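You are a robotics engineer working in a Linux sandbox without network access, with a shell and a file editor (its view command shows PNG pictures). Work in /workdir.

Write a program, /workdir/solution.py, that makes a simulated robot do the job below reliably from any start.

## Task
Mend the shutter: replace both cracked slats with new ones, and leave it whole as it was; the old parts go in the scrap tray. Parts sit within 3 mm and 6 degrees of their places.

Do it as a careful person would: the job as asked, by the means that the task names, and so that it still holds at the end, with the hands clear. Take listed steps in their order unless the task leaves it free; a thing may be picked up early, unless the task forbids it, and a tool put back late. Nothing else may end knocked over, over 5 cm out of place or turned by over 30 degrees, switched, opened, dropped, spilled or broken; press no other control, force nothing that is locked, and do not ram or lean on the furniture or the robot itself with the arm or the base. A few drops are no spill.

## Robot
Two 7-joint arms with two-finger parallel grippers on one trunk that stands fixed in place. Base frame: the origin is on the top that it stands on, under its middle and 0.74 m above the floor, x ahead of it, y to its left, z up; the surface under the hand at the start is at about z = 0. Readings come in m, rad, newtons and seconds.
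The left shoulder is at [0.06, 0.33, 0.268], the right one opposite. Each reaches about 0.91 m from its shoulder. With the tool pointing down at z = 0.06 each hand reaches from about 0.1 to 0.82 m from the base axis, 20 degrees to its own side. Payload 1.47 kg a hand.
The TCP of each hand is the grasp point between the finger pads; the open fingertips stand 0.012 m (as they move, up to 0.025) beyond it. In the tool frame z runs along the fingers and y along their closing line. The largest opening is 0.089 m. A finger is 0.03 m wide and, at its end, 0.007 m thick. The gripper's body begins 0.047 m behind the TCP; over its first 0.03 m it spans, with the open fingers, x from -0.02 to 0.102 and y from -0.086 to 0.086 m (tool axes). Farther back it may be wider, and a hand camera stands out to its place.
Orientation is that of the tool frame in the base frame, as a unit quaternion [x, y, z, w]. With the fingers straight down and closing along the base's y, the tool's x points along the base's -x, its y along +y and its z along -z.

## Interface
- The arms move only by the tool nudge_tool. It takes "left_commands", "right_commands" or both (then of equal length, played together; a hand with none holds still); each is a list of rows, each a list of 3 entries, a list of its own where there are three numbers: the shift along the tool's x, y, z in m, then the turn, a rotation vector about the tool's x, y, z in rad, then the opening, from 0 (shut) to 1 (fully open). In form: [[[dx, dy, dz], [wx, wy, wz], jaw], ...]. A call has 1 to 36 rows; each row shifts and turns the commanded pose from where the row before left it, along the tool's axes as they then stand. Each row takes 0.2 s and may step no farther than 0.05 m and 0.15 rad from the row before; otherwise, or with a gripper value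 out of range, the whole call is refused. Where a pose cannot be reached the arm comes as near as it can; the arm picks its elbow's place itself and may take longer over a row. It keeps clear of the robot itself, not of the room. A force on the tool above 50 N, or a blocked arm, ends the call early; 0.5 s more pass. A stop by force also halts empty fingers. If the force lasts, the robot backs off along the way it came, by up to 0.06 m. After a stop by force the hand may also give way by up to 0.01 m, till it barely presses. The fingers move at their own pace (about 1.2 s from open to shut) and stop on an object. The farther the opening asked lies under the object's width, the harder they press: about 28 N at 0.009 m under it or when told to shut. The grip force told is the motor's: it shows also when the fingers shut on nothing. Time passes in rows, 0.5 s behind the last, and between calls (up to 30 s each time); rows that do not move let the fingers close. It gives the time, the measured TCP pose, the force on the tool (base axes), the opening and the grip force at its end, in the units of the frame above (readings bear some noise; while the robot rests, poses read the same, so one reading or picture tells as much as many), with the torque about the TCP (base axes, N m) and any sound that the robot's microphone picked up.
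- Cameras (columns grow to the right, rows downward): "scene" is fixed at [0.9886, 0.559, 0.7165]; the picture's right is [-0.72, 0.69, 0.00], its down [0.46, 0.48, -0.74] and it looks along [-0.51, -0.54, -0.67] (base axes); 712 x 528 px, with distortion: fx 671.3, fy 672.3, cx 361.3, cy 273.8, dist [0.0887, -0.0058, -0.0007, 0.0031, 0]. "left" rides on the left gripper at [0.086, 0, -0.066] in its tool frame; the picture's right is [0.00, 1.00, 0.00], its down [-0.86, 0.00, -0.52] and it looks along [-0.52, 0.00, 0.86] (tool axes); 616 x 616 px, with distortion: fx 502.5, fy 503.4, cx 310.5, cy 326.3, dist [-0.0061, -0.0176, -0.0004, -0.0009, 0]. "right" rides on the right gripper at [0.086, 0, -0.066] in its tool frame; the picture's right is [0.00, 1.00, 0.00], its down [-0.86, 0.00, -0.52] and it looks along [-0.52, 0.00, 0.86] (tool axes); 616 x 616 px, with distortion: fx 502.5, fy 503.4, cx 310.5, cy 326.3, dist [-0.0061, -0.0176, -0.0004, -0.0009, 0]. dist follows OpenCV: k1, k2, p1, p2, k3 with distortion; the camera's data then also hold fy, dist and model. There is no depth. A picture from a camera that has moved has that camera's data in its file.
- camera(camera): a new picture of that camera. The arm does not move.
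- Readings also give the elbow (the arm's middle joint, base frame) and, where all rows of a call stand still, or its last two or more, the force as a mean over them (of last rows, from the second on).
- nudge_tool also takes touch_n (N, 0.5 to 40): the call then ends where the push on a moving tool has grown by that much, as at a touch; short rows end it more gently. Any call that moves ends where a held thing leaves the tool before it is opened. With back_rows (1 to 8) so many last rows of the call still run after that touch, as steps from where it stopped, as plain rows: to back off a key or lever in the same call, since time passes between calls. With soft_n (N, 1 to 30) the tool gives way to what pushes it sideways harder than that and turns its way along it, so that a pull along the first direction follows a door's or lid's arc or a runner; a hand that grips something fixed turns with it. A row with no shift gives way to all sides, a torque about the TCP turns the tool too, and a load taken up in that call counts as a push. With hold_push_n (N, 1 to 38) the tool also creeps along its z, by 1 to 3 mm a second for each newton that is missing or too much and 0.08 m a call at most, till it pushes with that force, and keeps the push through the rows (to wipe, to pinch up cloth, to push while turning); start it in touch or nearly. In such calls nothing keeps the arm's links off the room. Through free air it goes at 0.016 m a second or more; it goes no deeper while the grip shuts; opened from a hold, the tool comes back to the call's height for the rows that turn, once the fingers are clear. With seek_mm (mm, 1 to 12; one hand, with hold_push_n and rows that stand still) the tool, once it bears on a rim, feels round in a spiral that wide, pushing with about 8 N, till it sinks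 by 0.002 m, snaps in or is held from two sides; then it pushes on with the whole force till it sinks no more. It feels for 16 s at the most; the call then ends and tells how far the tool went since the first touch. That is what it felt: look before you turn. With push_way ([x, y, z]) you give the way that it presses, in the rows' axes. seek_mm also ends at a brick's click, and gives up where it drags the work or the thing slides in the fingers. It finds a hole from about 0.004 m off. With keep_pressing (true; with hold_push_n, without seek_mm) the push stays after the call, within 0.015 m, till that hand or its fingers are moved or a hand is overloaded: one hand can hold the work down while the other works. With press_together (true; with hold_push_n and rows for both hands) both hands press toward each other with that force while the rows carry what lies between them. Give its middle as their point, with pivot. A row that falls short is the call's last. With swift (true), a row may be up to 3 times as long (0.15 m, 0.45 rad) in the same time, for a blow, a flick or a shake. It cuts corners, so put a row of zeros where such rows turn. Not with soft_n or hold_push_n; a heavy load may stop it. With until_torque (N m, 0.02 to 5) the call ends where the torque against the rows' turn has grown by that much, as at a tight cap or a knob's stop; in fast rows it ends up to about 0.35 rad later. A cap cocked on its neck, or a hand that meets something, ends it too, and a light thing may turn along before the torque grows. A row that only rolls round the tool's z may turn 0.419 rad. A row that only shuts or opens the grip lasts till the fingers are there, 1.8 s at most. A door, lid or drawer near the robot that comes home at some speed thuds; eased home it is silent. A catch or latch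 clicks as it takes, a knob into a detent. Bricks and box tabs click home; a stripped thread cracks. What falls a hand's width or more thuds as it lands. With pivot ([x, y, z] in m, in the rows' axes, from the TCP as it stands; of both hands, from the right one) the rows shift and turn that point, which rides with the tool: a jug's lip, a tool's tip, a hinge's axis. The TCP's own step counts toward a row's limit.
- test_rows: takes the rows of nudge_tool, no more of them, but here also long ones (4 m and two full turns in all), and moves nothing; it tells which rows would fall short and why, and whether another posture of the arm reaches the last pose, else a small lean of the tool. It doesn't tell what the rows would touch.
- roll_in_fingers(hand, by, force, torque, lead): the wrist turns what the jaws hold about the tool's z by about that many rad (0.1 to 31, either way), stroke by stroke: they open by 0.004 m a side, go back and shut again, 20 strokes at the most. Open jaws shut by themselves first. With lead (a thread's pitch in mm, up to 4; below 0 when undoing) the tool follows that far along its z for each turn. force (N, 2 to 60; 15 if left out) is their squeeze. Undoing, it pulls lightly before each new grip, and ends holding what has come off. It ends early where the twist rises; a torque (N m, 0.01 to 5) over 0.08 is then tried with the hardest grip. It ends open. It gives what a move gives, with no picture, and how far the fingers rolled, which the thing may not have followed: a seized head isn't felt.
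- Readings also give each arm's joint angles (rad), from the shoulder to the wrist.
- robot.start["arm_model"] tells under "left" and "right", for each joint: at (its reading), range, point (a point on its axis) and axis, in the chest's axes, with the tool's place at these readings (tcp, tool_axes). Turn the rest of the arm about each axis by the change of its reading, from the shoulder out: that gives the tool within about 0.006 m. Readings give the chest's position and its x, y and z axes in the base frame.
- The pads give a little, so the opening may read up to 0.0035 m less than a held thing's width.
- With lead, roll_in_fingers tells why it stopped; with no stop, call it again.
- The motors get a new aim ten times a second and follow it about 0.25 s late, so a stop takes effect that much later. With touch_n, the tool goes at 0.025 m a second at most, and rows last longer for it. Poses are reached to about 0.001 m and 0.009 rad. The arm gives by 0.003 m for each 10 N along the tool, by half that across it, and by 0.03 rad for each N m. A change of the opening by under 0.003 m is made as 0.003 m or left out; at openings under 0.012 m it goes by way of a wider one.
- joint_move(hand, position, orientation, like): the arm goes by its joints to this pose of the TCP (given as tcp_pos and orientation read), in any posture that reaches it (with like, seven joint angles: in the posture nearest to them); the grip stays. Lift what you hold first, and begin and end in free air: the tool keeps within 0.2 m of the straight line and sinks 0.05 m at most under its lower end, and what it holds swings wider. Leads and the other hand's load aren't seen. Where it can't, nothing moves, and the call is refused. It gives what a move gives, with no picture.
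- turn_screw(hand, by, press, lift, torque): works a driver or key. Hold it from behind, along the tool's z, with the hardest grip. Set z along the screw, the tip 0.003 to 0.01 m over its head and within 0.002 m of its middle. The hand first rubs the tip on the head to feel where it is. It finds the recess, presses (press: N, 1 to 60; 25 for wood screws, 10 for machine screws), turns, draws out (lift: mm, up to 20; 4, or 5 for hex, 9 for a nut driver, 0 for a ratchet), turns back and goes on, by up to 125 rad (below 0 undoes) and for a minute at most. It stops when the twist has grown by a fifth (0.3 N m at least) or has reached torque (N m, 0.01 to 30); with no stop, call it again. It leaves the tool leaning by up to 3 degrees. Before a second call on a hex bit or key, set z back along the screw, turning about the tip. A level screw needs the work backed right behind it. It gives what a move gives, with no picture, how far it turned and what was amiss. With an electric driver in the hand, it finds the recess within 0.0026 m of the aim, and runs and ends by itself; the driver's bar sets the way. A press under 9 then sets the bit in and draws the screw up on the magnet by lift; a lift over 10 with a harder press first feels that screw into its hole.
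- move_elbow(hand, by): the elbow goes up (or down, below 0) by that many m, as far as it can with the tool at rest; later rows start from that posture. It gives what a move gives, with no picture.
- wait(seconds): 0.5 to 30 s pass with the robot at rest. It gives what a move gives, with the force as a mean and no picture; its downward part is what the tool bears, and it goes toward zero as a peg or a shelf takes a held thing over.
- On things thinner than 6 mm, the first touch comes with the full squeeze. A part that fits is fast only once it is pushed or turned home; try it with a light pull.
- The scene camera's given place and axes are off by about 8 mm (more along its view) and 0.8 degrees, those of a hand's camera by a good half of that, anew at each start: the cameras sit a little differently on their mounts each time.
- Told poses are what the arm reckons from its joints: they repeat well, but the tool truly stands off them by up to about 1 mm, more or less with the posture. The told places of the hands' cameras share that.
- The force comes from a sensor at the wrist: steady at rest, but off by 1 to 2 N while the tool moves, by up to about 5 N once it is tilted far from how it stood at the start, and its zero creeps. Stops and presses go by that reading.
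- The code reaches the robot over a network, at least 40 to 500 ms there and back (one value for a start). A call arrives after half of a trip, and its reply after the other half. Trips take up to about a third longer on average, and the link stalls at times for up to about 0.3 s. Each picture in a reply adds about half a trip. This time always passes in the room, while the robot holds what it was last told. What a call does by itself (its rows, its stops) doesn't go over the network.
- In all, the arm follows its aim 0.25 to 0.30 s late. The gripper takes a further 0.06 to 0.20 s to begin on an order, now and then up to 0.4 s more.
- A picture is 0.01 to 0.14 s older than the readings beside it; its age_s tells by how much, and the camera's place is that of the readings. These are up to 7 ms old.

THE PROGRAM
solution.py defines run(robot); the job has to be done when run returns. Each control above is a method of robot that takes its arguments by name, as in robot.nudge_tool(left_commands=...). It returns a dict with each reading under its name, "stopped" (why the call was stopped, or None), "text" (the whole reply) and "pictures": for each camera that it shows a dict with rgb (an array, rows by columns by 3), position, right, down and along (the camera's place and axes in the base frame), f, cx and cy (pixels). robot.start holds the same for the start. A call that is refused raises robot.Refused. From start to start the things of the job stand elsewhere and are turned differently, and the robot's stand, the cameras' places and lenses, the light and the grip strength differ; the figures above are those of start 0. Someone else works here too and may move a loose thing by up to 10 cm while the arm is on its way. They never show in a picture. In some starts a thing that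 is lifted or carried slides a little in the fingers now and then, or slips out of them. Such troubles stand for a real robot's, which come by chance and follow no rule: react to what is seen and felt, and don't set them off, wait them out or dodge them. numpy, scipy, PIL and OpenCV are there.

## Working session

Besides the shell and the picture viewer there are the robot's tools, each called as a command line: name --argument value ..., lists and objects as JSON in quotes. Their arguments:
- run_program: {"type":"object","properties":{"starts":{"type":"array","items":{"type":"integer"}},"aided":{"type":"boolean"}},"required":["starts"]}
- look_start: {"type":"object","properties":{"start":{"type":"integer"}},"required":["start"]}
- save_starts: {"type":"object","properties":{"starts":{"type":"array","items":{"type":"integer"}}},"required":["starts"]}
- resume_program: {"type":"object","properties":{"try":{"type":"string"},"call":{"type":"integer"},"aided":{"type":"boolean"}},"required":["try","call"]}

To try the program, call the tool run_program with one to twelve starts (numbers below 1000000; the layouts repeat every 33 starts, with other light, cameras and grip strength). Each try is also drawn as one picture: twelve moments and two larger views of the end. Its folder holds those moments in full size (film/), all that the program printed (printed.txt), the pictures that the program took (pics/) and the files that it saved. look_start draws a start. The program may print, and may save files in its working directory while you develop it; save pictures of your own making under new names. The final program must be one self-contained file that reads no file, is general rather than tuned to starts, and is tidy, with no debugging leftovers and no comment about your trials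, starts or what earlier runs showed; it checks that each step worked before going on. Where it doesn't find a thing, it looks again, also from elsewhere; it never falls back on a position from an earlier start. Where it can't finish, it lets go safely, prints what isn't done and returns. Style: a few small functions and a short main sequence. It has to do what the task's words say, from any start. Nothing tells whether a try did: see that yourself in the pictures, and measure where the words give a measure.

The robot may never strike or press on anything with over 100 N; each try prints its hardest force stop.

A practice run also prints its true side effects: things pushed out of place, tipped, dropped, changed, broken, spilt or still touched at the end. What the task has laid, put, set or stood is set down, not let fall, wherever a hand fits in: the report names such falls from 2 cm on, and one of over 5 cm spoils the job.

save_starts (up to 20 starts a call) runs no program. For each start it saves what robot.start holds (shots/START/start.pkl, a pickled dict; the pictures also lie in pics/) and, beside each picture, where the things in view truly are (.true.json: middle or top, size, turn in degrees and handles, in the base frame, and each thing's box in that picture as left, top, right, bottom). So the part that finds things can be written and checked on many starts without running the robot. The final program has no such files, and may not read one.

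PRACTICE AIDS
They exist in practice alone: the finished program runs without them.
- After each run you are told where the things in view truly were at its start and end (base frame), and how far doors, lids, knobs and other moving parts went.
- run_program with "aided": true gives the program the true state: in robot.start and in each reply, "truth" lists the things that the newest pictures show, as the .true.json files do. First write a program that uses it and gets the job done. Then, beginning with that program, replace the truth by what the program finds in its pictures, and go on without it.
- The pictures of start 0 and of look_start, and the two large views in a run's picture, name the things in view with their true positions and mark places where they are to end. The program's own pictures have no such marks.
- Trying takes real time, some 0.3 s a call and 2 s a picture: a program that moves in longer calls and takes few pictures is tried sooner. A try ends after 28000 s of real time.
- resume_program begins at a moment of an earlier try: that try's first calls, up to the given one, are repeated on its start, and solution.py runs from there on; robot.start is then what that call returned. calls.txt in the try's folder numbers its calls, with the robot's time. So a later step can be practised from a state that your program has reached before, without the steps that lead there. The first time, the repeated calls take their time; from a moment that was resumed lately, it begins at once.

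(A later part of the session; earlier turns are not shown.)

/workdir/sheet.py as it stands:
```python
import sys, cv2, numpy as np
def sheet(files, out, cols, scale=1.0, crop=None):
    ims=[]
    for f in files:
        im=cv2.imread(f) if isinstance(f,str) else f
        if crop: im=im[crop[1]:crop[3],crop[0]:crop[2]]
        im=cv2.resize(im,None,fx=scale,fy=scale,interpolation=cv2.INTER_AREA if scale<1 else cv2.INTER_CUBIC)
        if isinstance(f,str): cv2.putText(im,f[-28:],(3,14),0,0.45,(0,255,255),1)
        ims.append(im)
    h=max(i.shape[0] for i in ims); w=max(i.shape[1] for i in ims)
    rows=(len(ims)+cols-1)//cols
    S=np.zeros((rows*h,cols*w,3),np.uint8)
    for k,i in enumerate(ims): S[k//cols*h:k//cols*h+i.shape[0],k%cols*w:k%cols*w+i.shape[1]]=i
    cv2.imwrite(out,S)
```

View /workdir/v/a.png

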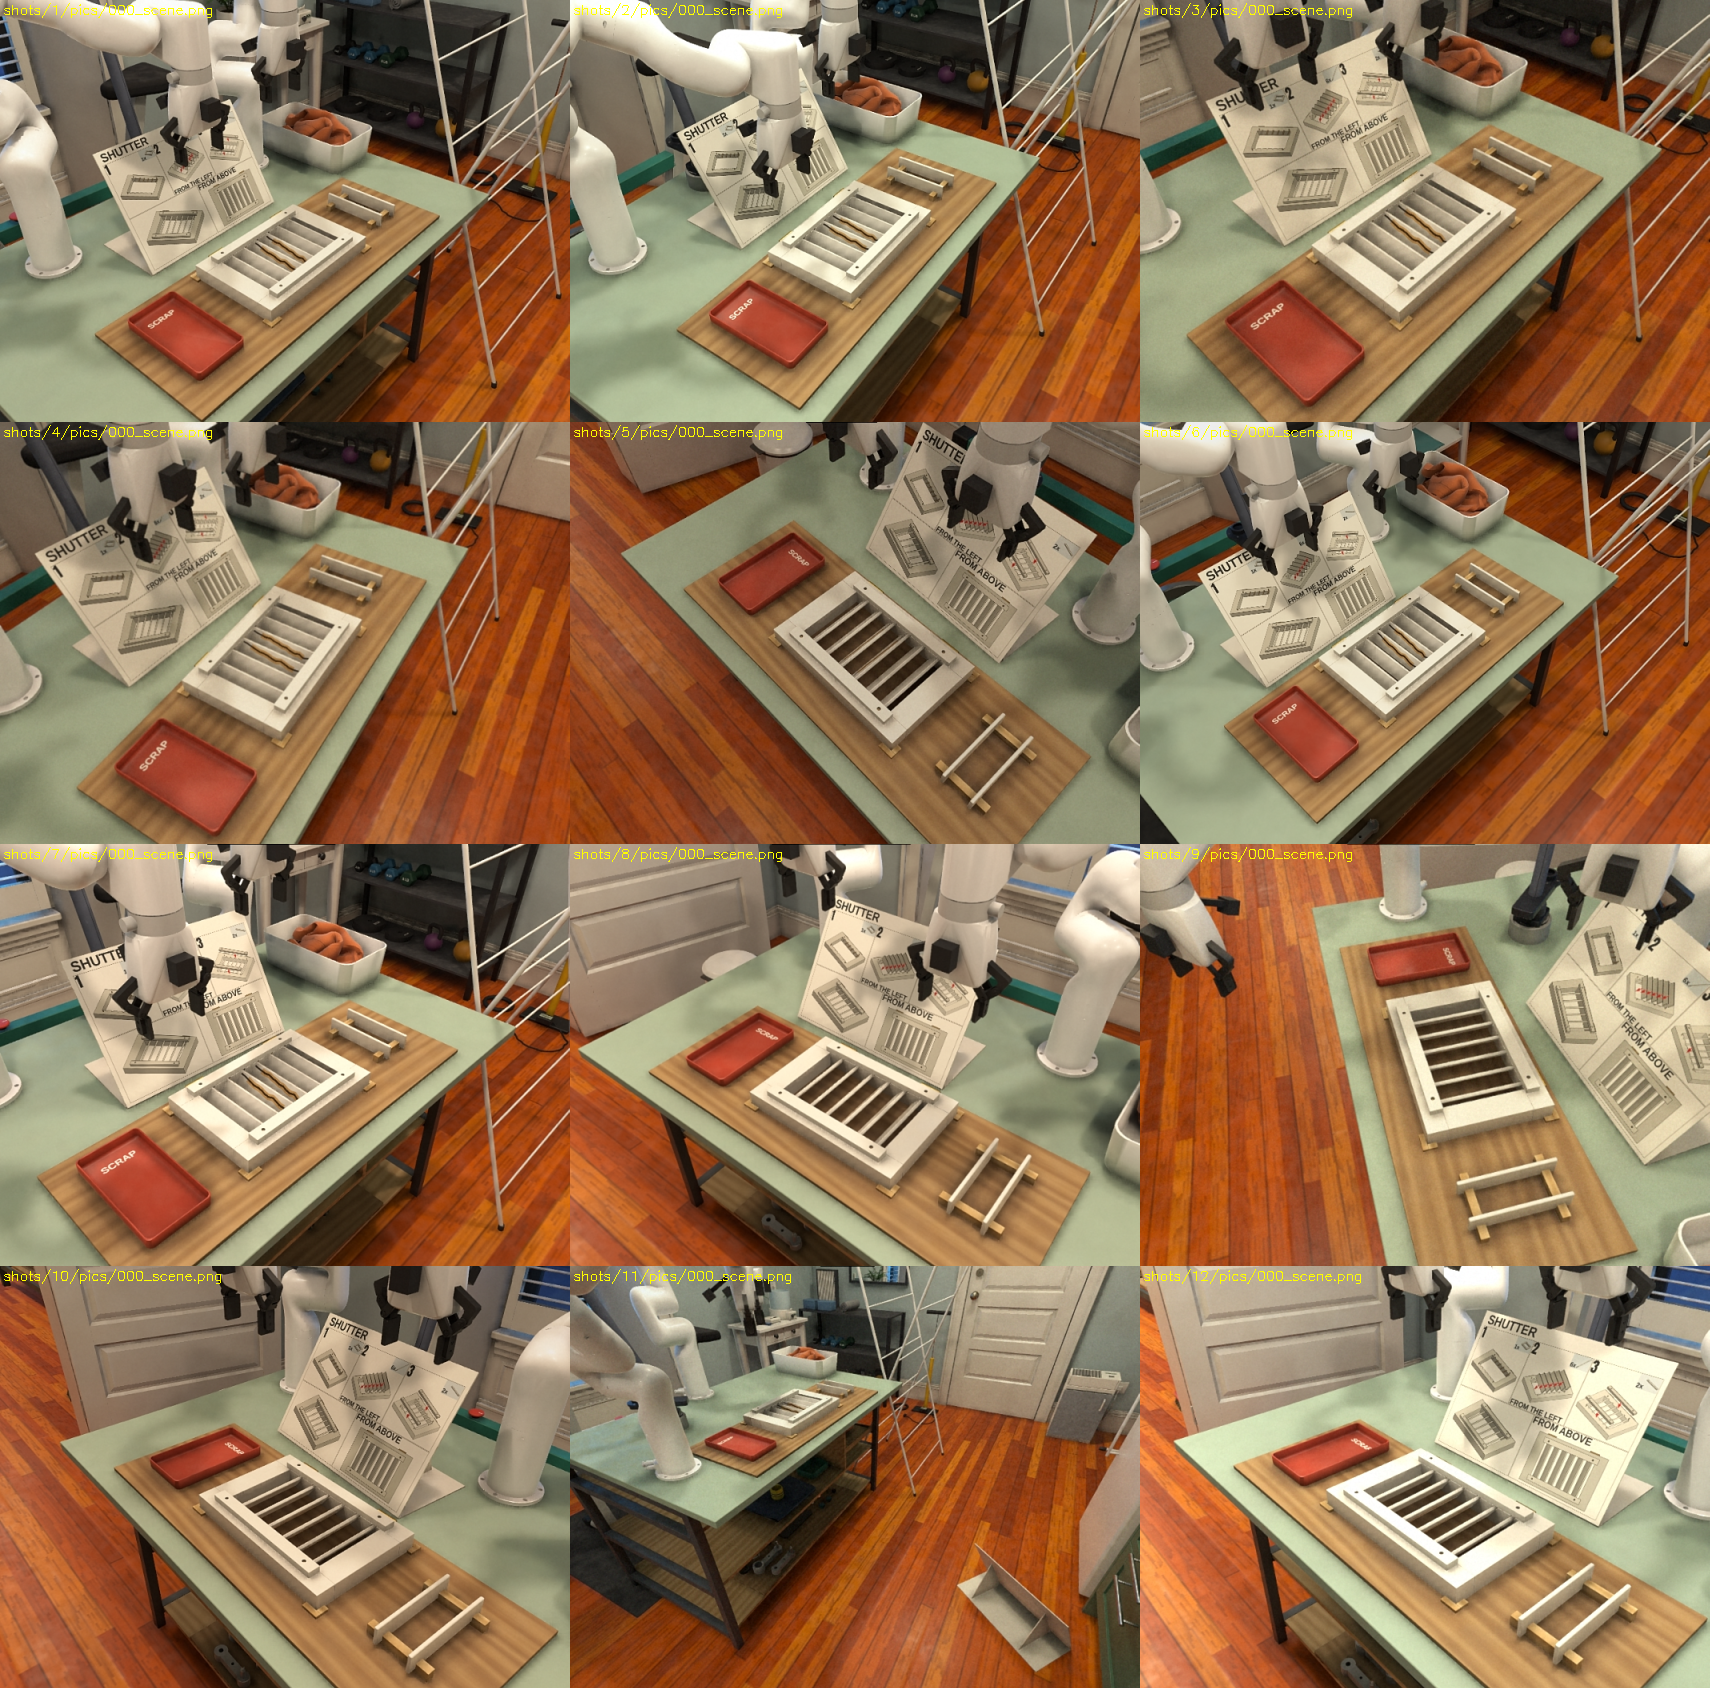

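View /workdir/v/b.png

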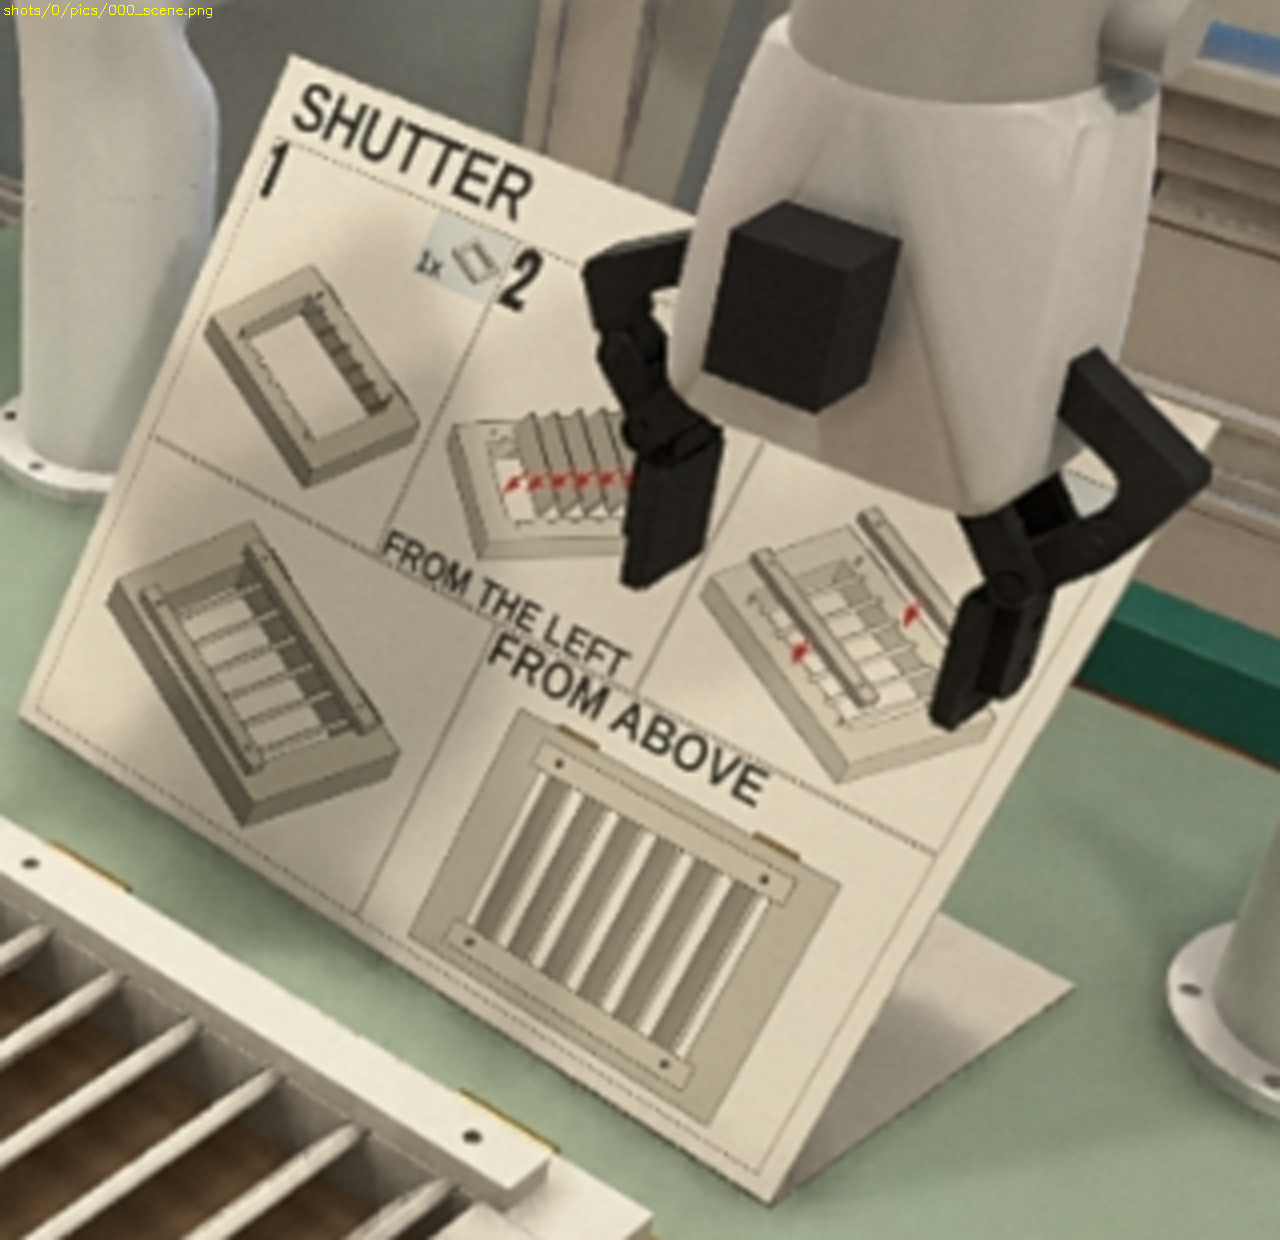

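```bash
cd /workdir; python3 - <<'E'
import json, pickle, numpy as np
np.set_printoptions(precision=3,suppress=True,linewidth=200)
for i in range(33):
    T=json.load(open(f'/workdir/shots/{i}/pics/000_scene.true.json'))['things']
    s=pickle.load(open(f'shots/{i}/start.pkl','rb'))
    g=lambda n:[t for t in T if t['name']==n and 'centre' in t]
    st=g('cover strip'); c=np.mean([t['centre'] for t in st],0); yaw=np.radians(st[0]['yaw'])
    v=np.array([np.cos(yaw),np.sin(yaw),0]); u=np.array([np.sin(yaw),-np.cos(yaw),0])
    L=lambda t:(round(float((t['centre']-c)@u),3),round(float((t['centre']-c)@v),3))
    lf=g('shutter leaflet')
    print(i,c[:2],st[0]['yaw'],'cr',[L(t)[1] for t in g('cracked slat')],'new',[(L(t),t['yaw']-st[0]['yaw']) for t in g('shutter slat') if t['tilt']>80],'tray',[L(t) for t in g('scrap tray')],'leaf',[(t['centre'],L(t),t['yaw']) for t in lf],'L',s['left_tcp_pos'],'R',s['right_tcp_pos'], s['pictures']['left']['rgb'].shape[:2], s['pictures']['left']['f'])
E
python3 -c "
from sheet import *
sheet([f'shots/{i}/pics/000_scene.png' for i in [9,11,15,17,21,22,26,27,30]],'v/a.png',3,0.8)
"
```

```text
0 [0.485 0.06 ] 90.0 cr [-0.02, 0.02] new [((0.01, 0.27), -264.0), ((0.01, 0.33), -264.0)] tray [(0.01, -0.31)] leaf [([0.189, 0.032, 0.133], (-0.296, -0.028), 87.0)] L [0.3917, 0.2472, 0.3092] R [0.4272, -0.179, 0.2976] (616, 616) 502.5
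1 [0.485 0.01 ] 90.0 cr [-0.02, 0.02] new [((0.01, 0.27), -264.0), ((0.01, 0.33), -264.0)] tray [(0.01, -0.31)] leaf [([0.184, -0.006, 0.133], (-0.301, -0.016), 90.0)] L [0.3652, 0.1417, 0.3655] R [0.3739, -0.1167, 0.3155] (616, 616) 502.5
2 [0.485 0.01 ] 90.0 cr [-0.02, 0.02] new [((0.01, 0.27), -264.0), ((0.01, 0.33), -264.0)] tray [(0.01, -0.31)] leaf [([0.188, 0.057, 0.133], (-0.297, 0.047), 89.0)] L [0.3656, 0.1402, 0.3311] R [0.4398, -0.1453, 0.2627] (616, 616) 502.5
3 [0.485 0.01 ] 90.0 cr [-0.02, 0.02] new [((0.01, 0.27), -264.0), ((0.01, 0.33), -264.0)] tray [(0.01, -0.31)] leaf [([0.211, 0.037, 0.133], (-0.274, 0.027), 88.0)] L [0.3692, 0.1301, 0.3028] R [0.3639, -0.1449, 0.3689] (616, 616) 502.5
4 [0.485 0.01 ] 90.0 cr [-0.02, 0.02] new [((0.01, 0.27), -264.0), ((0.01, 0.33), -264.0)] tray [(0.01, -0.31)] leaf [([0.189, 0.014, 0.133], (-0.296, 0.004), 84.0)] L [0.3643, 0.1439, 0.3103] R [0.3723, -0.1212, 0.3531] (616, 616) 502.5
5 [0.485 0.06 ] 90.0 cr [-0.02, 0.02] new [((0.01, 0.27), -264.0), ((0.01, 0.33), -264.0)] tray [(0.01, -0.31)] leaf [([0.195, 0.045, 0.133], (-0.29, -0.015), 86.0)] L [0.3587, 0.1574, 0.3379] R [0.3799, -0.0928, 0.3338] (616, 616) 502.5
6 [0.485 0.06 ] 90.0 cr [-0.02, 0.02] new [((0.01, 0.27), -264.0), ((0.01, 0.33), -264.0)] tray [(0.01, -0.31)] leaf [([0.229, -0.023, 0.133], (-0.256, -0.083), 90.0)] L [0.3476, 0.18, 0.3361] R [0.3721, -0.1212, 0.368] (616, 616) 502.5
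7 [0.485 0.06 ] 90.0 cr [-0.02, 0.02] new [((0.01, 0.27), -264.0), ((0.01, 0.33), -264.0)] tray [(0.01, -0.31)] leaf [([0.216, 0.054, 0.133], (-0.269, -0.006), 87.0)] L [0.3594, 0.1564, 0.3586] R [0.4467, -0.1212, 0.2643] (616, 616) 502.5
8 [0.485 0.06 ] 90.0 cr [-0.02, 0.02] new [((0.01, 0.27), -264.0), ((0.01, 0.33), -264.0)] tray [(0.01, -0.31)] leaf [([0.22, -0.042, 0.133], (-0.265, -0.102), 89.0)] L [0.4148, 0.205, 0.2906] R [0.3661, -0.1383, 0.3592] (616, 616) 502.5
9 [0.456 0.053] 45.0 cr [-0.02, 0.02] new [((0.01, 0.27), 96.0), ((0.01, 0.33), 96.0)] tray [] leaf [([0.299, 0.32, 0.133], (-0.3, 0.078), 51.0)] L [0.3968, 0.2381, 0.3425] R [0.6653, -0.3297, 0.2159] (616, 616) 502.5
10 [0.485 0.16 ] 90.0 cr [-0.02, 0.02] new [((0.01, 0.27), -264.0), ((0.01, 0.33), -264.0)] tray [(0.01, -0.31)] leaf [([0.203, 0.052, 0.133], (-0.282, -0.108), 85.0)] L [0.3718, 0.2759, 0.3691] R [0.4628, -0.0098, 0.3557] (616, 616) 502.5
11 [ 0.456 -0.018] 45.0 cr [-0.02, 0.021] new [((0.01, 0.27), 96.0), ((0.01, 0.331), 96.0)] tray [(0.01, -0.31)] leaf [] L [0.3806, 0.0913, 0.3451] R [0.3453, -0.1853, 0.3655] (616, 616) 502.5
12 [0.485 0.06 ] 90.0 cr [-0.02, 0.02] new [((0.01, 0.27), -264.0), ((0.01, 0.33), -264.0)] tray [(0.01, -0.31)] leaf [([0.18, 0.043, 0.133], (-0.305, -0.017), 91.0)] L [0.3356, 0.2016, 0.3613] R [0.3723, -0.1221, 0.3087] (616, 616) 502.5
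13 [0.485 0.06 ] 90.0 cr [-0.02, 0.02] new [((0.01, 0.27), -264.0), ((0.01, 0.33), -264.0)] tray [(0.01, -0.31)] leaf [([0.211, 0.048, 0.133], (-0.274, -0.012), 92.0)] L [0.452, 0.2004, 0.3114] R [0.3746, -0.1158, 0.3461] (616, 616) 502.5
14 [0.485 0.06 ] 90.0 cr [-0.02, 0.02] new [((0.01, 0.27), -264.0), ((0.01, 0.33), -264.0)] tray [(0.01, -0.31)] leaf [([0.19, -0.042, 0.133], (-0.295, -0.102), 96.0)] L [0.3435, 0.1877, 0.3388] R [0.3814, -0.0862, 0.2965] (616, 616) 502.5
15 [0.385 0.053] 45.0 cr [-0.02, 0.021] new [((0.01, 0.27), 96.0), ((0.011, 0.33), 96.0)] tray [] leaf [([0.256, 0.296, 0.133], (-0.263, 0.081), 45.0)] L [0.5496, 0.33, 0.2163] R [0.6658, -0.3305, 0.2168] (616, 616) 502.5
16 [0.485 0.06 ] 90.0 cr [-0.02, 0.02] new [((0.01, 0.27), -264.0), ((0.01, 0.33), -264.0)] tray [(0.01, -0.31)] leaf [([0.198, 0.066, 0.133], (-0.287, 0.006), 90.0)] L [0.3956, 0.2392, 0.3116] R [0.4485, -0.1117, 0.2675] (616, 616) 502.5
17 [0.457 0.053] 45.0 cr [-0.021, 0.019] new [((0.009, 0.269), 96.0), ((0.01, 0.33), 96.0)] tray [(0.009, -0.31)] leaf [([0.335, 0.432, 0.076], (-0.354, 0.182), 61.0)] L [0.3971, 0.2379, 0.2854] R [0.3761, -0.1092, 0.3224] (616, 616) 502.5
18 [0.485 0.06 ] 90.0 cr [-0.02, 0.02] new [((0.01, 0.27), -264.0), ((0.01, 0.33), -264.0)] tray [(0.01, -0.31)] leaf [([0.206, 0.046, 0.133], (-0.279, -0.014), 88.0)] L [0.3584, 0.1567, 0.3587] R [0.3704, -0.1273, 0.3197] (616, 616) 502.5
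19 [0.485 0.06 ] 90.0 cr [-0.02, 0.02] new [((0.01, 0.27), -264.0), ((0.01, 0.33), -264.0)] tray [(0.01, -0.31)] leaf [([0.196, 0.032, 0.133], (-0.289, -0.028), 86.0)] L [0.3403, 0.1942, 0.3671] R [0.3693, -0.1299, 0.3144] (616, 616) 502.5
20 [0.485 0.11 ] 90.0 cr [-0.02, 0.02] new [((0.01, 0.27), -264.0), ((0.01, 0.33), -264.0)] tray [(0.01, -0.31)] leaf [([0.216, 0.005, 0.133], (-0.269, -0.105), 91.0)] L [0.328, 0.2145, 0.37] R [0.3881, -0.0533, 0.3272] (616, 616) 502.5
21 [ 0.456 -0.018] 45.0 cr [-0.02, 0.02] new [((0.01, 0.27), 96.0), ((0.01, 0.331), 96.0)] tray [(0.01, -0.31)] leaf [] L [0.3694, 0.1296, 0.3402] R [0.4565, -0.2241, 0.2826] (616, 616) 502.5
22 [0.456 0.053] 45.0 cr [-0.02, 0.02] new [((0.01, 0.27), 96.0), ((0.011, 0.33), 96.0)] tray [(0.01, -0.31)] leaf [([0.232, 0.25, 0.133], (-0.298, -0.019), 50.0)] L [0.3486, 0.1791, 0.3581] R [0.5498, -0.3299, 0.2158] (616, 616) 502.5
23 [0.485 0.06 ] 90.0 cr [-0.02, 0.02] new [((0.01, 0.27), -264.0), ((0.01, 0.33), -264.0)] tray [(0.01, -0.31)] leaf [([0.198, 0.05, 0.133], (-0.287, -0.01), 82.0)] L [0.4208, 0.1925, 0.3078] R [0.376, -0.1101, 0.3132] (616, 616) 502.5
24 [0.485 0.06 ] 90.0 cr [-0.02, 0.02] new [((0.01, 0.27), -264.0), ((0.01, 0.33), -264.0)] tray [(0.01, -0.31)] leaf [([0.212, 0.016, 0.133], (-0.273, -0.044), 90.0)] L [0.3563, 0.1631, 0.3279] R [0.4439, -0.1319, 0.2713] (616, 616) 502.5
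25 [0.485 0.01 ] 90.0 cr [-0.02, 0.02] new [((0.01, 0.27), -264.0), ((0.01, 0.33), -264.0)] tray [(0.01, -0.31)] leaf [([0.174, 0.003, 0.133], (-0.311, -0.007), 95.0)] L [0.363, 0.1479, 0.3156] R [0.374, -0.1166, 0.337] (616, 616) 502.5
26 [0.456 0.053] 45.0 cr [-0.02, 0.02] new [((0.01, 0.27), 96.0), ((0.01, 0.33), 96.0)] tray [(0.01, -0.31)] leaf [([0.276, 0.296, 0.133], (-0.299, 0.045), 44.0)] L [0.4294, 0.1735, 0.2967] R [0.55, -0.3306, 0.2974] (616, 616) 502.5
27 [0.456 0.053] 45.0 cr [-0.02, 0.02] new [((0.01, 0.27), 96.0), ((0.011, 0.33), 96.0)] tray [(0.01, -0.31)] leaf [([0.292, 0.313, 0.133], (-0.3, 0.068), 41.0)] L [0.3912, 0.2473, 0.3073] R [0.4339, -0.33, 0.3066] (616, 616) 502.5
28 [0.485 0.01 ] 90.0 cr [-0.02, 0.02] new [((0.01, 0.27), -264.0), ((0.01, 0.33), -264.0)] tray [(0.01, -0.31)] leaf [([0.207, 0.01, 0.133], (-0.278, -0.0), 96.0)] L [0.3617, 0.1512, 0.3119] R [0.4308, -0.1696, 0.2613] (616, 616) 502.5
29 [0.485 0.01 ] 90.0 cr [-0.02, 0.02] new [((0.01, 0.27), -264.0), ((0.01, 0.33), -264.0)] tray [(0.01, -0.31)] leaf [([0.175, -0.002, 0.133], (-0.31, -0.012), 85.0)] L [0.4291, 0.1732, 0.2926] R [0.369, -0.131, 0.319] (616, 616) 502.5
30 [0.435 0.01 ] 90.0 cr [-0.02, 0.02] new [((0.01, 0.27), -264.0), ((0.01, 0.33), -264.0)] tray [(0.01, -0.31)] leaf [([0.179, 0.029, 0.133], (-0.256, 0.019), 90.0)] L [0.4131, 0.2089, 0.2635] R [0.3453, -0.1851, 0.3548] (616, 616) 502.5
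31 [0.485 0.06 ] 90.0 cr [-0.02, 0.02] new [((0.01, 0.27), -264.0), ((0.01, 0.33), -264.0)] tray [(0.01, -0.31)] leaf [([0.192, 0.051, 0.133], (-0.293, -0.009), 83.0)] L [0.4439, 0.2338, 0.2632] R [0.3627, -0.1481, 0.3483] (616, 616) 502.5
32 [0.435 0.06 ] 90.0 cr [-0.02, 0.02] new [((0.01, 0.27), -264.0), ((0.01, 0.33), -264.0)] tray [(0.01, -0.31)] leaf [([0.168, -0.003, 0.133], (-0.267, -0.063), 87.0)] L [0.3929, 0.2448, 0.2752] R [0.3786, -0.098, 0.2929] (616, 616) 502.5
```

View /workdir/v/a.png

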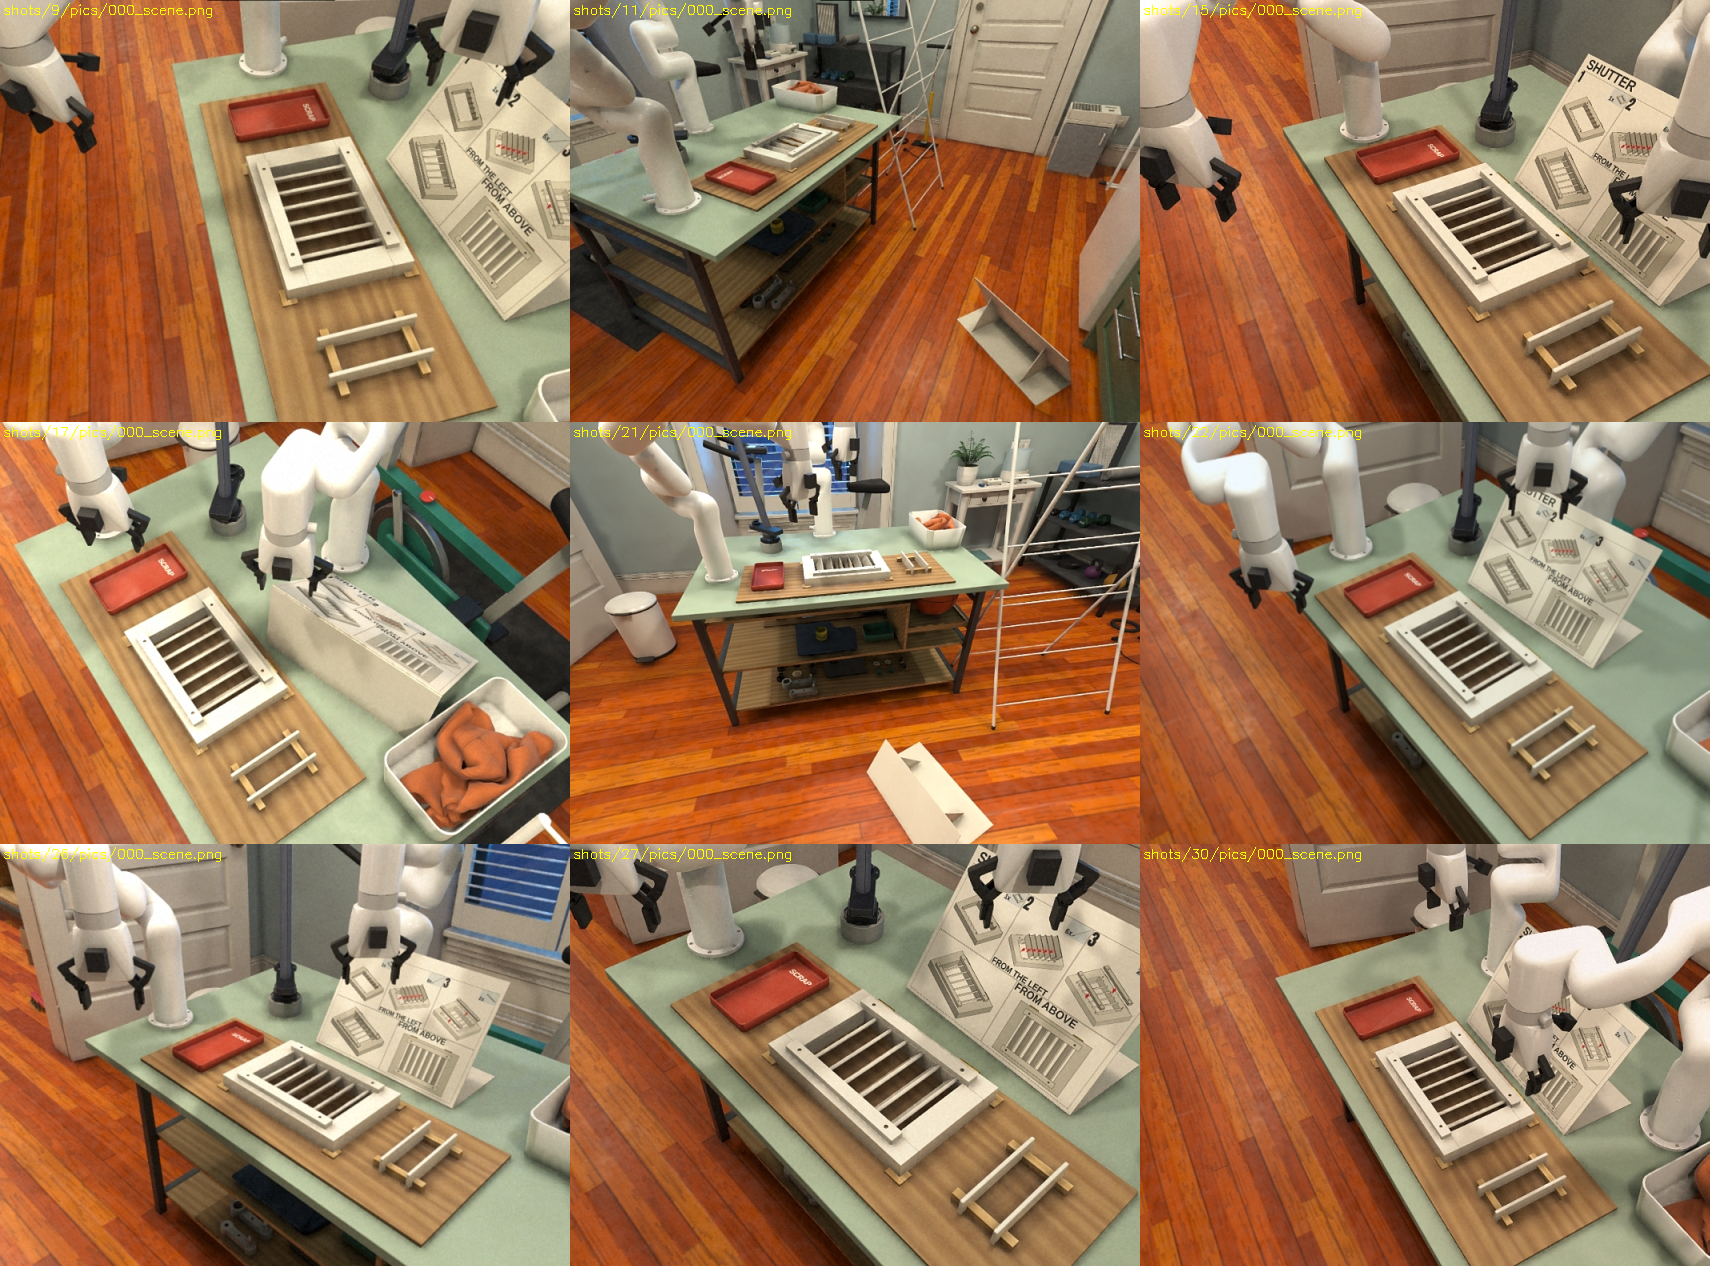

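```bash
cd /workdir; cat > devlib.py <<'E'
import numpy as np, pickle
from scipy.spatial.transform import Rotation as Rot
np.set_printoptions(precision=4,suppress=True,linewidth=200)
def rot(axis,deg): return Rot.from_rotvec(np.radians(deg)*np.eye(3)['xyz'.index(axis)]).as_matrix()
DOWN=np.diag([-1.,1,-1])
class Arm:
    def __init__(s,robot,hand):
        s.robot=robot; s.hand=hand; s.take(robot.start); s.jaw=s.r[hand+'_opening']/0.089
        s.jaw=min(1,s.jaw); s.n=0
    def take(s,r):
        s.r=r; s.p=np.array(r[s.hand+'_tcp_pos']); s.R=Rot.from_quat(r[s.hand+'_orientation']).as_matrix()
        s.f=np.array(r[s.hand+'_ft_force']); s.t=np.array(r[s.hand+'_ft_torque']); return r
    def rows(s,p,R,step=0.04,turn=0.14):
        w=Rot.from_matrix(s.R.T@R).as_rotvec(); d=p-s.p
        n=int(max(1,np.ceil(np.linalg.norm(d)/step),np.ceil(np.linalg.norm(w)/turn)))
        return [[(Rot.from_rotvec(w*k/n).as_matrix().T@s.R.T@d/n).tolist(),(w/n).tolist(),s.jaw] for k in range(n)]
    def play(s,rows,tag='',**kw):
        for k in range(0,len(rows),36):
            r=s.take(s.robot.nudge_tool(**{s.hand+'_commands':rows[k:k+36]},**kw))
            if r['stopped']: break
        s.show(tag); return r
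    def show(s,tag):
        r=s.r
        print(f"{tag:12s} t={r['time_s']:.1f} p={s.p} f={s.f} tq={s.t} o={r[s.hand+'_opening']} g={r[s.hand+'_gripper_force']} stop={r['stopped']} pics={list(r.get('pictures',{}))}")
    def go(s,p,R=None,tag='',step=0.04,turn=0.14,**kw):
        R=s.R if R is None else R; p=np.array(p,float)
        r=s.play(s.rows(p,R,step,turn),tag,**kw)
        print('      err mm',(s.p-p)*1000,'deg',np.degrees(Rot.from_matrix(s.R@R.T).as_rotvec()),'q',r[s.hand+'_joint angles'])
        return r
    def grip(s,w,tag='grip'):
        s.jaw=w/0.089
        return s.play([[[0,0,0],[0,0,0],s.jaw]],tag)
    def snap(s,name,cam=None):
        r=s.robot.camera(camera=cam or s.hand); pickle.dump(r,open(f'{name}.pkl','wb')); return r
def board(truth):
    st=[t for t in truth if t['name']=='cover strip']
    c=np.mean([t['centre'] for t in st],0); c[2]=0
    return c,rot('z',st[0]['yaw']-90)
E
cat > solution.py <<'E'
import sys; sys.path.insert(0,'/workdir')
from devlib import *
def run(robot):
    T=robot.start['truth']
    print(type(T), str(T)[:600])
    T=T['things'] if isinstance(T,dict) else T
    c,B=board(T); W=lambda *a: c+B@np.array(a)
    L=Arm(robot,'left'); Rr=Arm(robot,'right')
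    Rr.go(Rr.p+[0,-0.2,0.05],tag='park')
    print(Rr.r['text'])
    Rs=B@rot('z',90)@DOWN
    L.go(W(0,-0.05,0.26),Rs,'over'); L.snap('a0')
    L.go(W(0.089,-0.03,0.13),Rs,'over2'); L.snap('a1')
    L.grip(0.04)
    L.go(W(0.089,0,0.10),Rs,'over3'); L.snap('a2')
    L.go(W(0.089,0,0.06),Rs,'touch',step=0.002,touch_n=4)
    L.go(L.p+[0,0,0.004],Rs,'up')
    L.grip(0.0); L.snap('a3'); L.snap('s3','scene')
    for k in range(8):
        L.play([[[0,0,-0.002],[0,0,0],0]],'pull')
        print(L.r['text'][-300:] if k==0 else '')
    L.snap('a4'); L.snap('s4','scene')
E
cat > /dev/null
```

```text
(no output)
```

run_program --starts '[0]' --aided true

```text
start 0: the program ran to its end; ended at 25 s after 23 calls; force stops 0; side effects: shutter strip1 is still touched; picture: runs/003_start0/film.png
truly, at the start (base frame, m): shutter slat middle [0.485, -0.04, 0.03], turned 90.0 degrees; shutter slat middle [0.485, 0.0, 0.03], turned 90.0 degrees; shutter slat middle [0.495, 0.33, 0.032], turned -174.0 degrees; shutter slat middle [0.495, 0.39, 0.032], turned -174.0 degrees; shutter slat middle [0.485, 0.12, 0.03], turned 90.0 degrees; shutter slat middle [0.485, 0.16, 0.03], turned 90.0 degrees; cover strip middle [0.574, 0.06, 0.053], turned 90.0 degrees; cover strip middle [0.396, 0.06, 0.053], turned 90.0 degrees; cracked slat middle [0.485, 0.04, 0.03], turned 90.0 degrees; cracked slat middle [0.485, 0.08, 0.03], turned 90.0 degrees; scrap tray top [0.495, -0.25, 0.014], turned 90.0 degrees; scrap tray middle [0.495, -0.25, 0.023], turned 90.0 degrees; shutter frame middle [0.483, 0.06, 0.033], turned 90.0 degrees; shutter leaflet middle [0.189, 0.032, 0.133], turned 87.0 degrees; shutter work board middle [0.505, 0.06, 0.014], turned 90.0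 degrees
truly, at the end (base frame, m): shutter slat middle [0.487, -0.04, 0.038], turned 96.0 degrees; shutter slat middle [0.487, 0.0, 0.038], turned 96.0 degrees; shutter slat middle [0.495, 0.33, 0.032], turned -171.0 degrees; shutter slat middle [0.495, 0.39, 0.032], turned -171.0 degrees; shutter slat middle [0.487, 0.12, 0.038], turned 96.0 degrees; shutter slat middle [0.488, 0.16, 0.038], turned 96.0 degrees; cover strip middle [0.574, 0.06, 0.068], turned 90.0 degrees; cover strip middle [0.397, 0.06, 0.054], turned 90.0 degrees; cracked slat middle [0.487, 0.04, 0.038], turned 96.0 degrees; cracked slat middle [0.487, 0.08, 0.038], turned 96.0 degrees; scrap tray top [0.495, -0.25, 0.014], turned 90.0 degrees; shutter frame middle [0.485, 0.06, 0.041], turned 90.0 degrees; shutter work board middle [0.505, 0.06, 0.014], turned 90.0 degrees; scrap tray middle [0.495, -0.25, 0.023], turned 90.0 degrees; shutter leaflet middle [0.189, 0.032, 0.133], turned 87.0 degrees
 0.01  0.  ] o=0.0889 g=0.1 stop=None pics=[]
      err mm [-0.4 -0.5 -0.2] deg [ 0.     0.    -0.081] q [0.981, 0.585, -0.564, 1.621, 0.349, 1.038, -1.26]
grip         t=8.7 p=[0.5731 0.0297 0.1295] f=[0.  0.2 0. ] tq=[-0.03  0.    0.  ] o=0.04 g=0.0 stop=None pics=[]
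over3        t=9.8 p=[0.5739 0.0601 0.1003] f=[0.3 0.1 0.2] tq=[-0.01  0.04  0.  ] o=0.04 g=0.0 stop=None pics=[]
      err mm [-0.1  0.1  0.3] deg [-0.162  0.    -0.081] q [0.974, 0.586, -0.585, 1.723, 0.387, 0.948, -1.335]
touch        t=14.5 p=[0.5744 0.0597 0.0704] f=[0.5 0.  1.2] tq=[ 0.   -0.01  0.  ] o=0.04 g=0.8 stop=stopped in row 19 (left hand): the force on the tool changed by as much as was asked; the commanded pose now lies on the row's line, as far along as the tool got pics=[]
      err mm [ 0.4 -0.3 10.4] deg [-0.    -0.162 -0.081] q [0.951, 0.632, -0.552, 1.738, 0.41, 0.885, -1.349]
up           t=15.4 p=[0.5742 0.0597 0.0744] f=[-0.1  0.  -0.1] tq=[-0.01 -0.01  0.  ] o=0.04 g=0.1 stop=None pics=[]
      err mm [-0.2  0.  -0. ] deg [-0.162  0.    -0.081] q [0.951, 0.625, -0.553, 1.737, 0.405, 0.895, -1.346]
grip         t=16.9 p=[0.5741 0.0597 0.0742] f=[-0.3  0.  -0.1] tq=[0.01 0.01 0.  ] o=0.0241 g=28.1 stop=None pics=[]
pull         t=18.3 p=[0.5739 0.0599 0.0742] f=[ 1.2 -0.5 -4.4] tq=[ 0.   -0.04  0.02] o=0.0241 g=27.9 stop=None pics=[]
r_force: 0.0
right_joint angles: [1.182, -0.742, -0.885, 2.023, -0.552, 1.634, -2.731]
right_elbow: [0.032, -0.5061, 0.5069]
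left joints allow a turn about the tool's z of: [2.443, -4.712]
chest position: [0.0003, 0.0001, 0.2678]
chest axes: [[1.0, 0.0, -0.0001], [0.0, 1.0, 0.0], [0.0001, 0.0, 1.0]]
pull         t=19.2 p=[0.5732 0.06   0.0762] f=[-0.3 -0.2 -6.2] tq=[-0.02 -0.23  0.02] o=0.0241 g=28.0 stop=None pics=[]

pull         t=20.1 p=[0.5735 0.0599 0.0781] f=[-0.6 -0.1 -6.6] tq=[-0.02 -0.25  0.02] o=0.0241 g=27.6 stop=None pics=[]

pull         t=21.0 p=[0.5736 0.0598 0.0801] f=[-0.5  0.  -6.4] tq=[-0.04 -0.27  0.01] o=0.0241 g=27.4 stop=None pics=[]

pull         t=22.0 p=[0.5735 0.0599 0.0832] f=[-1.2  0.1 -6.4] tq=[ 0.08 -0.37  0.02] o=0.0241 g=28.4 stop=None pics=[]

pull         t=22.9 p=[0.5743 0.0593 0.0855] f=[-0.7  0.1 -7. ] tq=[-0.1  -0.39 -0.06] o=0.0245 g=27.5 stop=None pics=[]

pull         t=23.8 p=[0.5743 0.0599 0.0876] f=[-0.3 -0.1 -7.2] tq=[-0.06 -0.38  0.  ] o=0.0245 g=27.9 stop=None pics=[]

pull         t=24.6 p=[0.5743 0.0597 0.0899] f=[-0.7 -0.2 -7.4] tq=[-0.07 -0.44 -0.03] o=0.0245 g=27.3 stop=None pics=[]
```

```bash
cd /workdir; ls runs/003_start0 runs/003_start0/pics; head -50 runs/003_start0/printed.txt | cut -c1-400; python3 -c "
from sheet import *
import glob
sheet(sorted(glob.glob('runs/003_start0/pics/0*[0-9]_left.png'))[-5:-1],'v/a.png',2,1.0)
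"
```

```text
runs/003_start0:
a0.pkl
a1.pkl
a2.pkl
a3.pkl
a4.pkl
calls.txt
film
film.png
pics
printed.txt
s3.pkl
s4.pkl
solution.py

runs/003_start0/pics:
000_left.json
000_left.png
000_right.json
000_right.png
000_scene.json
000_scene.png
003_left.json
003_left.png
006_left.json
006_left.png
009_left.json
009_left.png
014_left.json
014_left.png
015_scene.json
015_scene.png
025_left.json
025_left.png
026_scene.json
026_scene.png
<class 'list'> [{'name': 'shutter slat', 'centre': [0.485, -0.04, 0.03], 'size': [0.036, 0.168, 0.007], 'yaw': 90.0, 'tilt': 55, 'foot_top_z': [0.013, 0.046]}, {'name': 'shutter slat', 'centre': [0.485, 0.0, 0.03], 'size': [0.036, 0.168, 0.007], 'yaw': 90.0, 'tilt': 55, 'foot_top_z': [0.013, 0.046]}, {'name': 'shutter slat', 'centre': [0.495, 0.33, 0.032], 'size': [0.036, 0.168, 0.007], 'yaw': -17
park         t=1.9 p=[ 0.4272 -0.3787  0.3478] f=[ 0.  -0.2  0.3] tq=[ 0.03  0.   -0.01] o=0.0889 g=0.1 stop=None pics=[]
      err mm [0.  0.3 0.2] deg [ 0.2292 -0.0002  0.0002] q [1.18, -0.744, -0.885, 2.023, -0.55, 1.632, -2.733]
time_s: 1.9
left_tcp_pos: [0.3917, 0.2472, 0.3092]
left_orientation: [0.0, 1.0, 0.0, 0.0]
left_ft_force: [0.1, -0.1, -0.1]
left_ft_torque: [0.01, 0.01, -0.01]
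left_opening: 0.0889
left_gripper_force: 0.0
left_joint angles: [1.194, -0.667, -0.702, 2.232, -0.414, 1.459, -2.485]
left_elbow: [0.036, 0.4809, 0.523]
right_tcp_pos: [0.4272, -0.3787, 0.3478]
right_orientation: [0.001, 1.0, 0.002, 0.001]
right_ft_force: [0.0, -0.2, 0.3]
right_ft_torque: [0.03, 0.0, -0.01]
right_opening: 0.0889
right_gripper_force: 0.1
right_joint angles: [1.18, -0.744, -0.885, 2.023, -0.55, 1.632, -2.733]
right_elbow: [0.0309, -0.506, 0.506]
right joints allow a turn about the tool's z of: [6.283, -1.047]
chest position: [0.0003, 0.0001, 0.2678]
chest axes: [[1.0, 0.0, 0.0], [0.0, 1.0, 0.0], [0.0, 0.0, 1.0]]
over         t=5.0 p=[0.4855 0.0101 0.2601] f=[0.2 0.  0.3] tq=[0.   0.02 0.  ] o=0.0889 g=0.0 stop=None pics=[]
      err mm [0.5 0.1 0.1] deg [ 0.1621 -0.      0.1621] q [1.176, 0.229, -0.593, 1.707, 0.131, 1.25, -1.016]
over2        t=6.7 p=[0.5736 0.0295 0.1298] f=[0.2 0.  0. ] tq=[-0.01  0.01  0.  ] o=0.0889 g=0.1 stop=None pics=[]
      err mm [-0.4 -0.5 -0.2] deg [ 0.     0.    -0.081] q [0.981, 0.585, -0.564, 1.621, 0.349, 1.038, -1.26]
grip         t=8.7 p=[0.5731 0.0297 0.1295] f=[0.  0.2 0. ] tq=[-0.03  0.    0.  ] o=0.04 g=0.0 stop=None pics=[]
over3        t=9.8 p=[0.5739 0.0601 0.1003] f=[0.3 0.1 0.2] tq=[-0.01  0.04  0.  ] o=0.04 g=0.0 stop=None pics=[]
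      err mm [-0.1  0.1  0.3] deg [-0.162  0.    -0.081] q [0.974, 0.586, -0.585, 1.723, 0.387, 0.948, -1.335]
touch        t=14.5 p=[0.5744 0.0597 0.0704] f=[0.5 0.  1.2] tq=[ 0.   -0.01  0.  ] o=0.04 g=0.8 stop=stopped in row 19 (left hand): the force on the tool changed by as much as was asked; the commanded pose now lies on the row's line, as far along as the tool got pics=[]
      err mm [ 0.4 -0.3 10.4] deg [-0.    -0.162 -0.081] q [0.951, 0.632, -0.552, 1.738, 0.41, 0.885, -1.349]
up           t=15.4 p=[0.5742 0.0597 0.0744] f=[-0.1  0.  -0.1] tq=[-0.01 -0.01  0.  ] o=0.04 g=0.1 stop=None pics=[]
      err mm [-0.2  0.  -0. ] deg [-0.162  0.    -0.081] q [0.951, 0.625, -0.553, 1.737, 0.405, 0.895, -1.346]
grip         t=16.9 p=[0.5741 0.0597 0.0742] f=[-0.3  0.  -0.1] tq=[0.01 0.01 0.  ] o=0.0241 g=28.1 stop=None pics=[]
pull         t=18.3 p=[0.5739 0.0599 0.0742] f=[ 1.2 -0.5 -4.4] tq=[ 0.   -0.04  0.02] o=0.0241 g=27.9 stop=None pics=[]
r_force: 0.0
right_joint angles: [1.182, -0.742, -0.885, 2.023, -0.552, 1.634, -2.731]
right_elbow: [0.032, -0.5061, 0.5069]
left joints allow a turn about the tool's z of: [2.443, -4.712]
chest position: [0.0003, 0.0001, 0.2678]
chest axes: [[1.0, 0.0, -0.0001], [0.0, 1.0, 0.0], [0.0001, 0.0, 1.0]]
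pull         t=19.2 p=[0.5732 0.06   0.0762] f=[-0.3 -0.2 -6.2] tq=[-0.02 -0.23  0.02] o=0.0241 g=28.0 stop=None pics=[]

pull         t=20.1 p=[0.5735 0.0599 0.0781] f=[-0.6 -0.1 -6.6] tq=[-0.02 -0.25  0.02] o=0.0241 g=27.6 stop=None pics=[]

pull         t=21.0 p=[0.5736 0.0598 0.0801] f=[-0.5  0.  -6.4] tq=[-0.04 -0.27  0.01] o=0.0241 g=27.4 stop=None pics=[]

pull         t=22.0 p=[0.5735 0.0599 0.0832] f=[-1.2  0.1 -6.4] tq=[ 0.08 -0.37  0.02] o=0.0241 g=28.4 stop=None pics=[]
```

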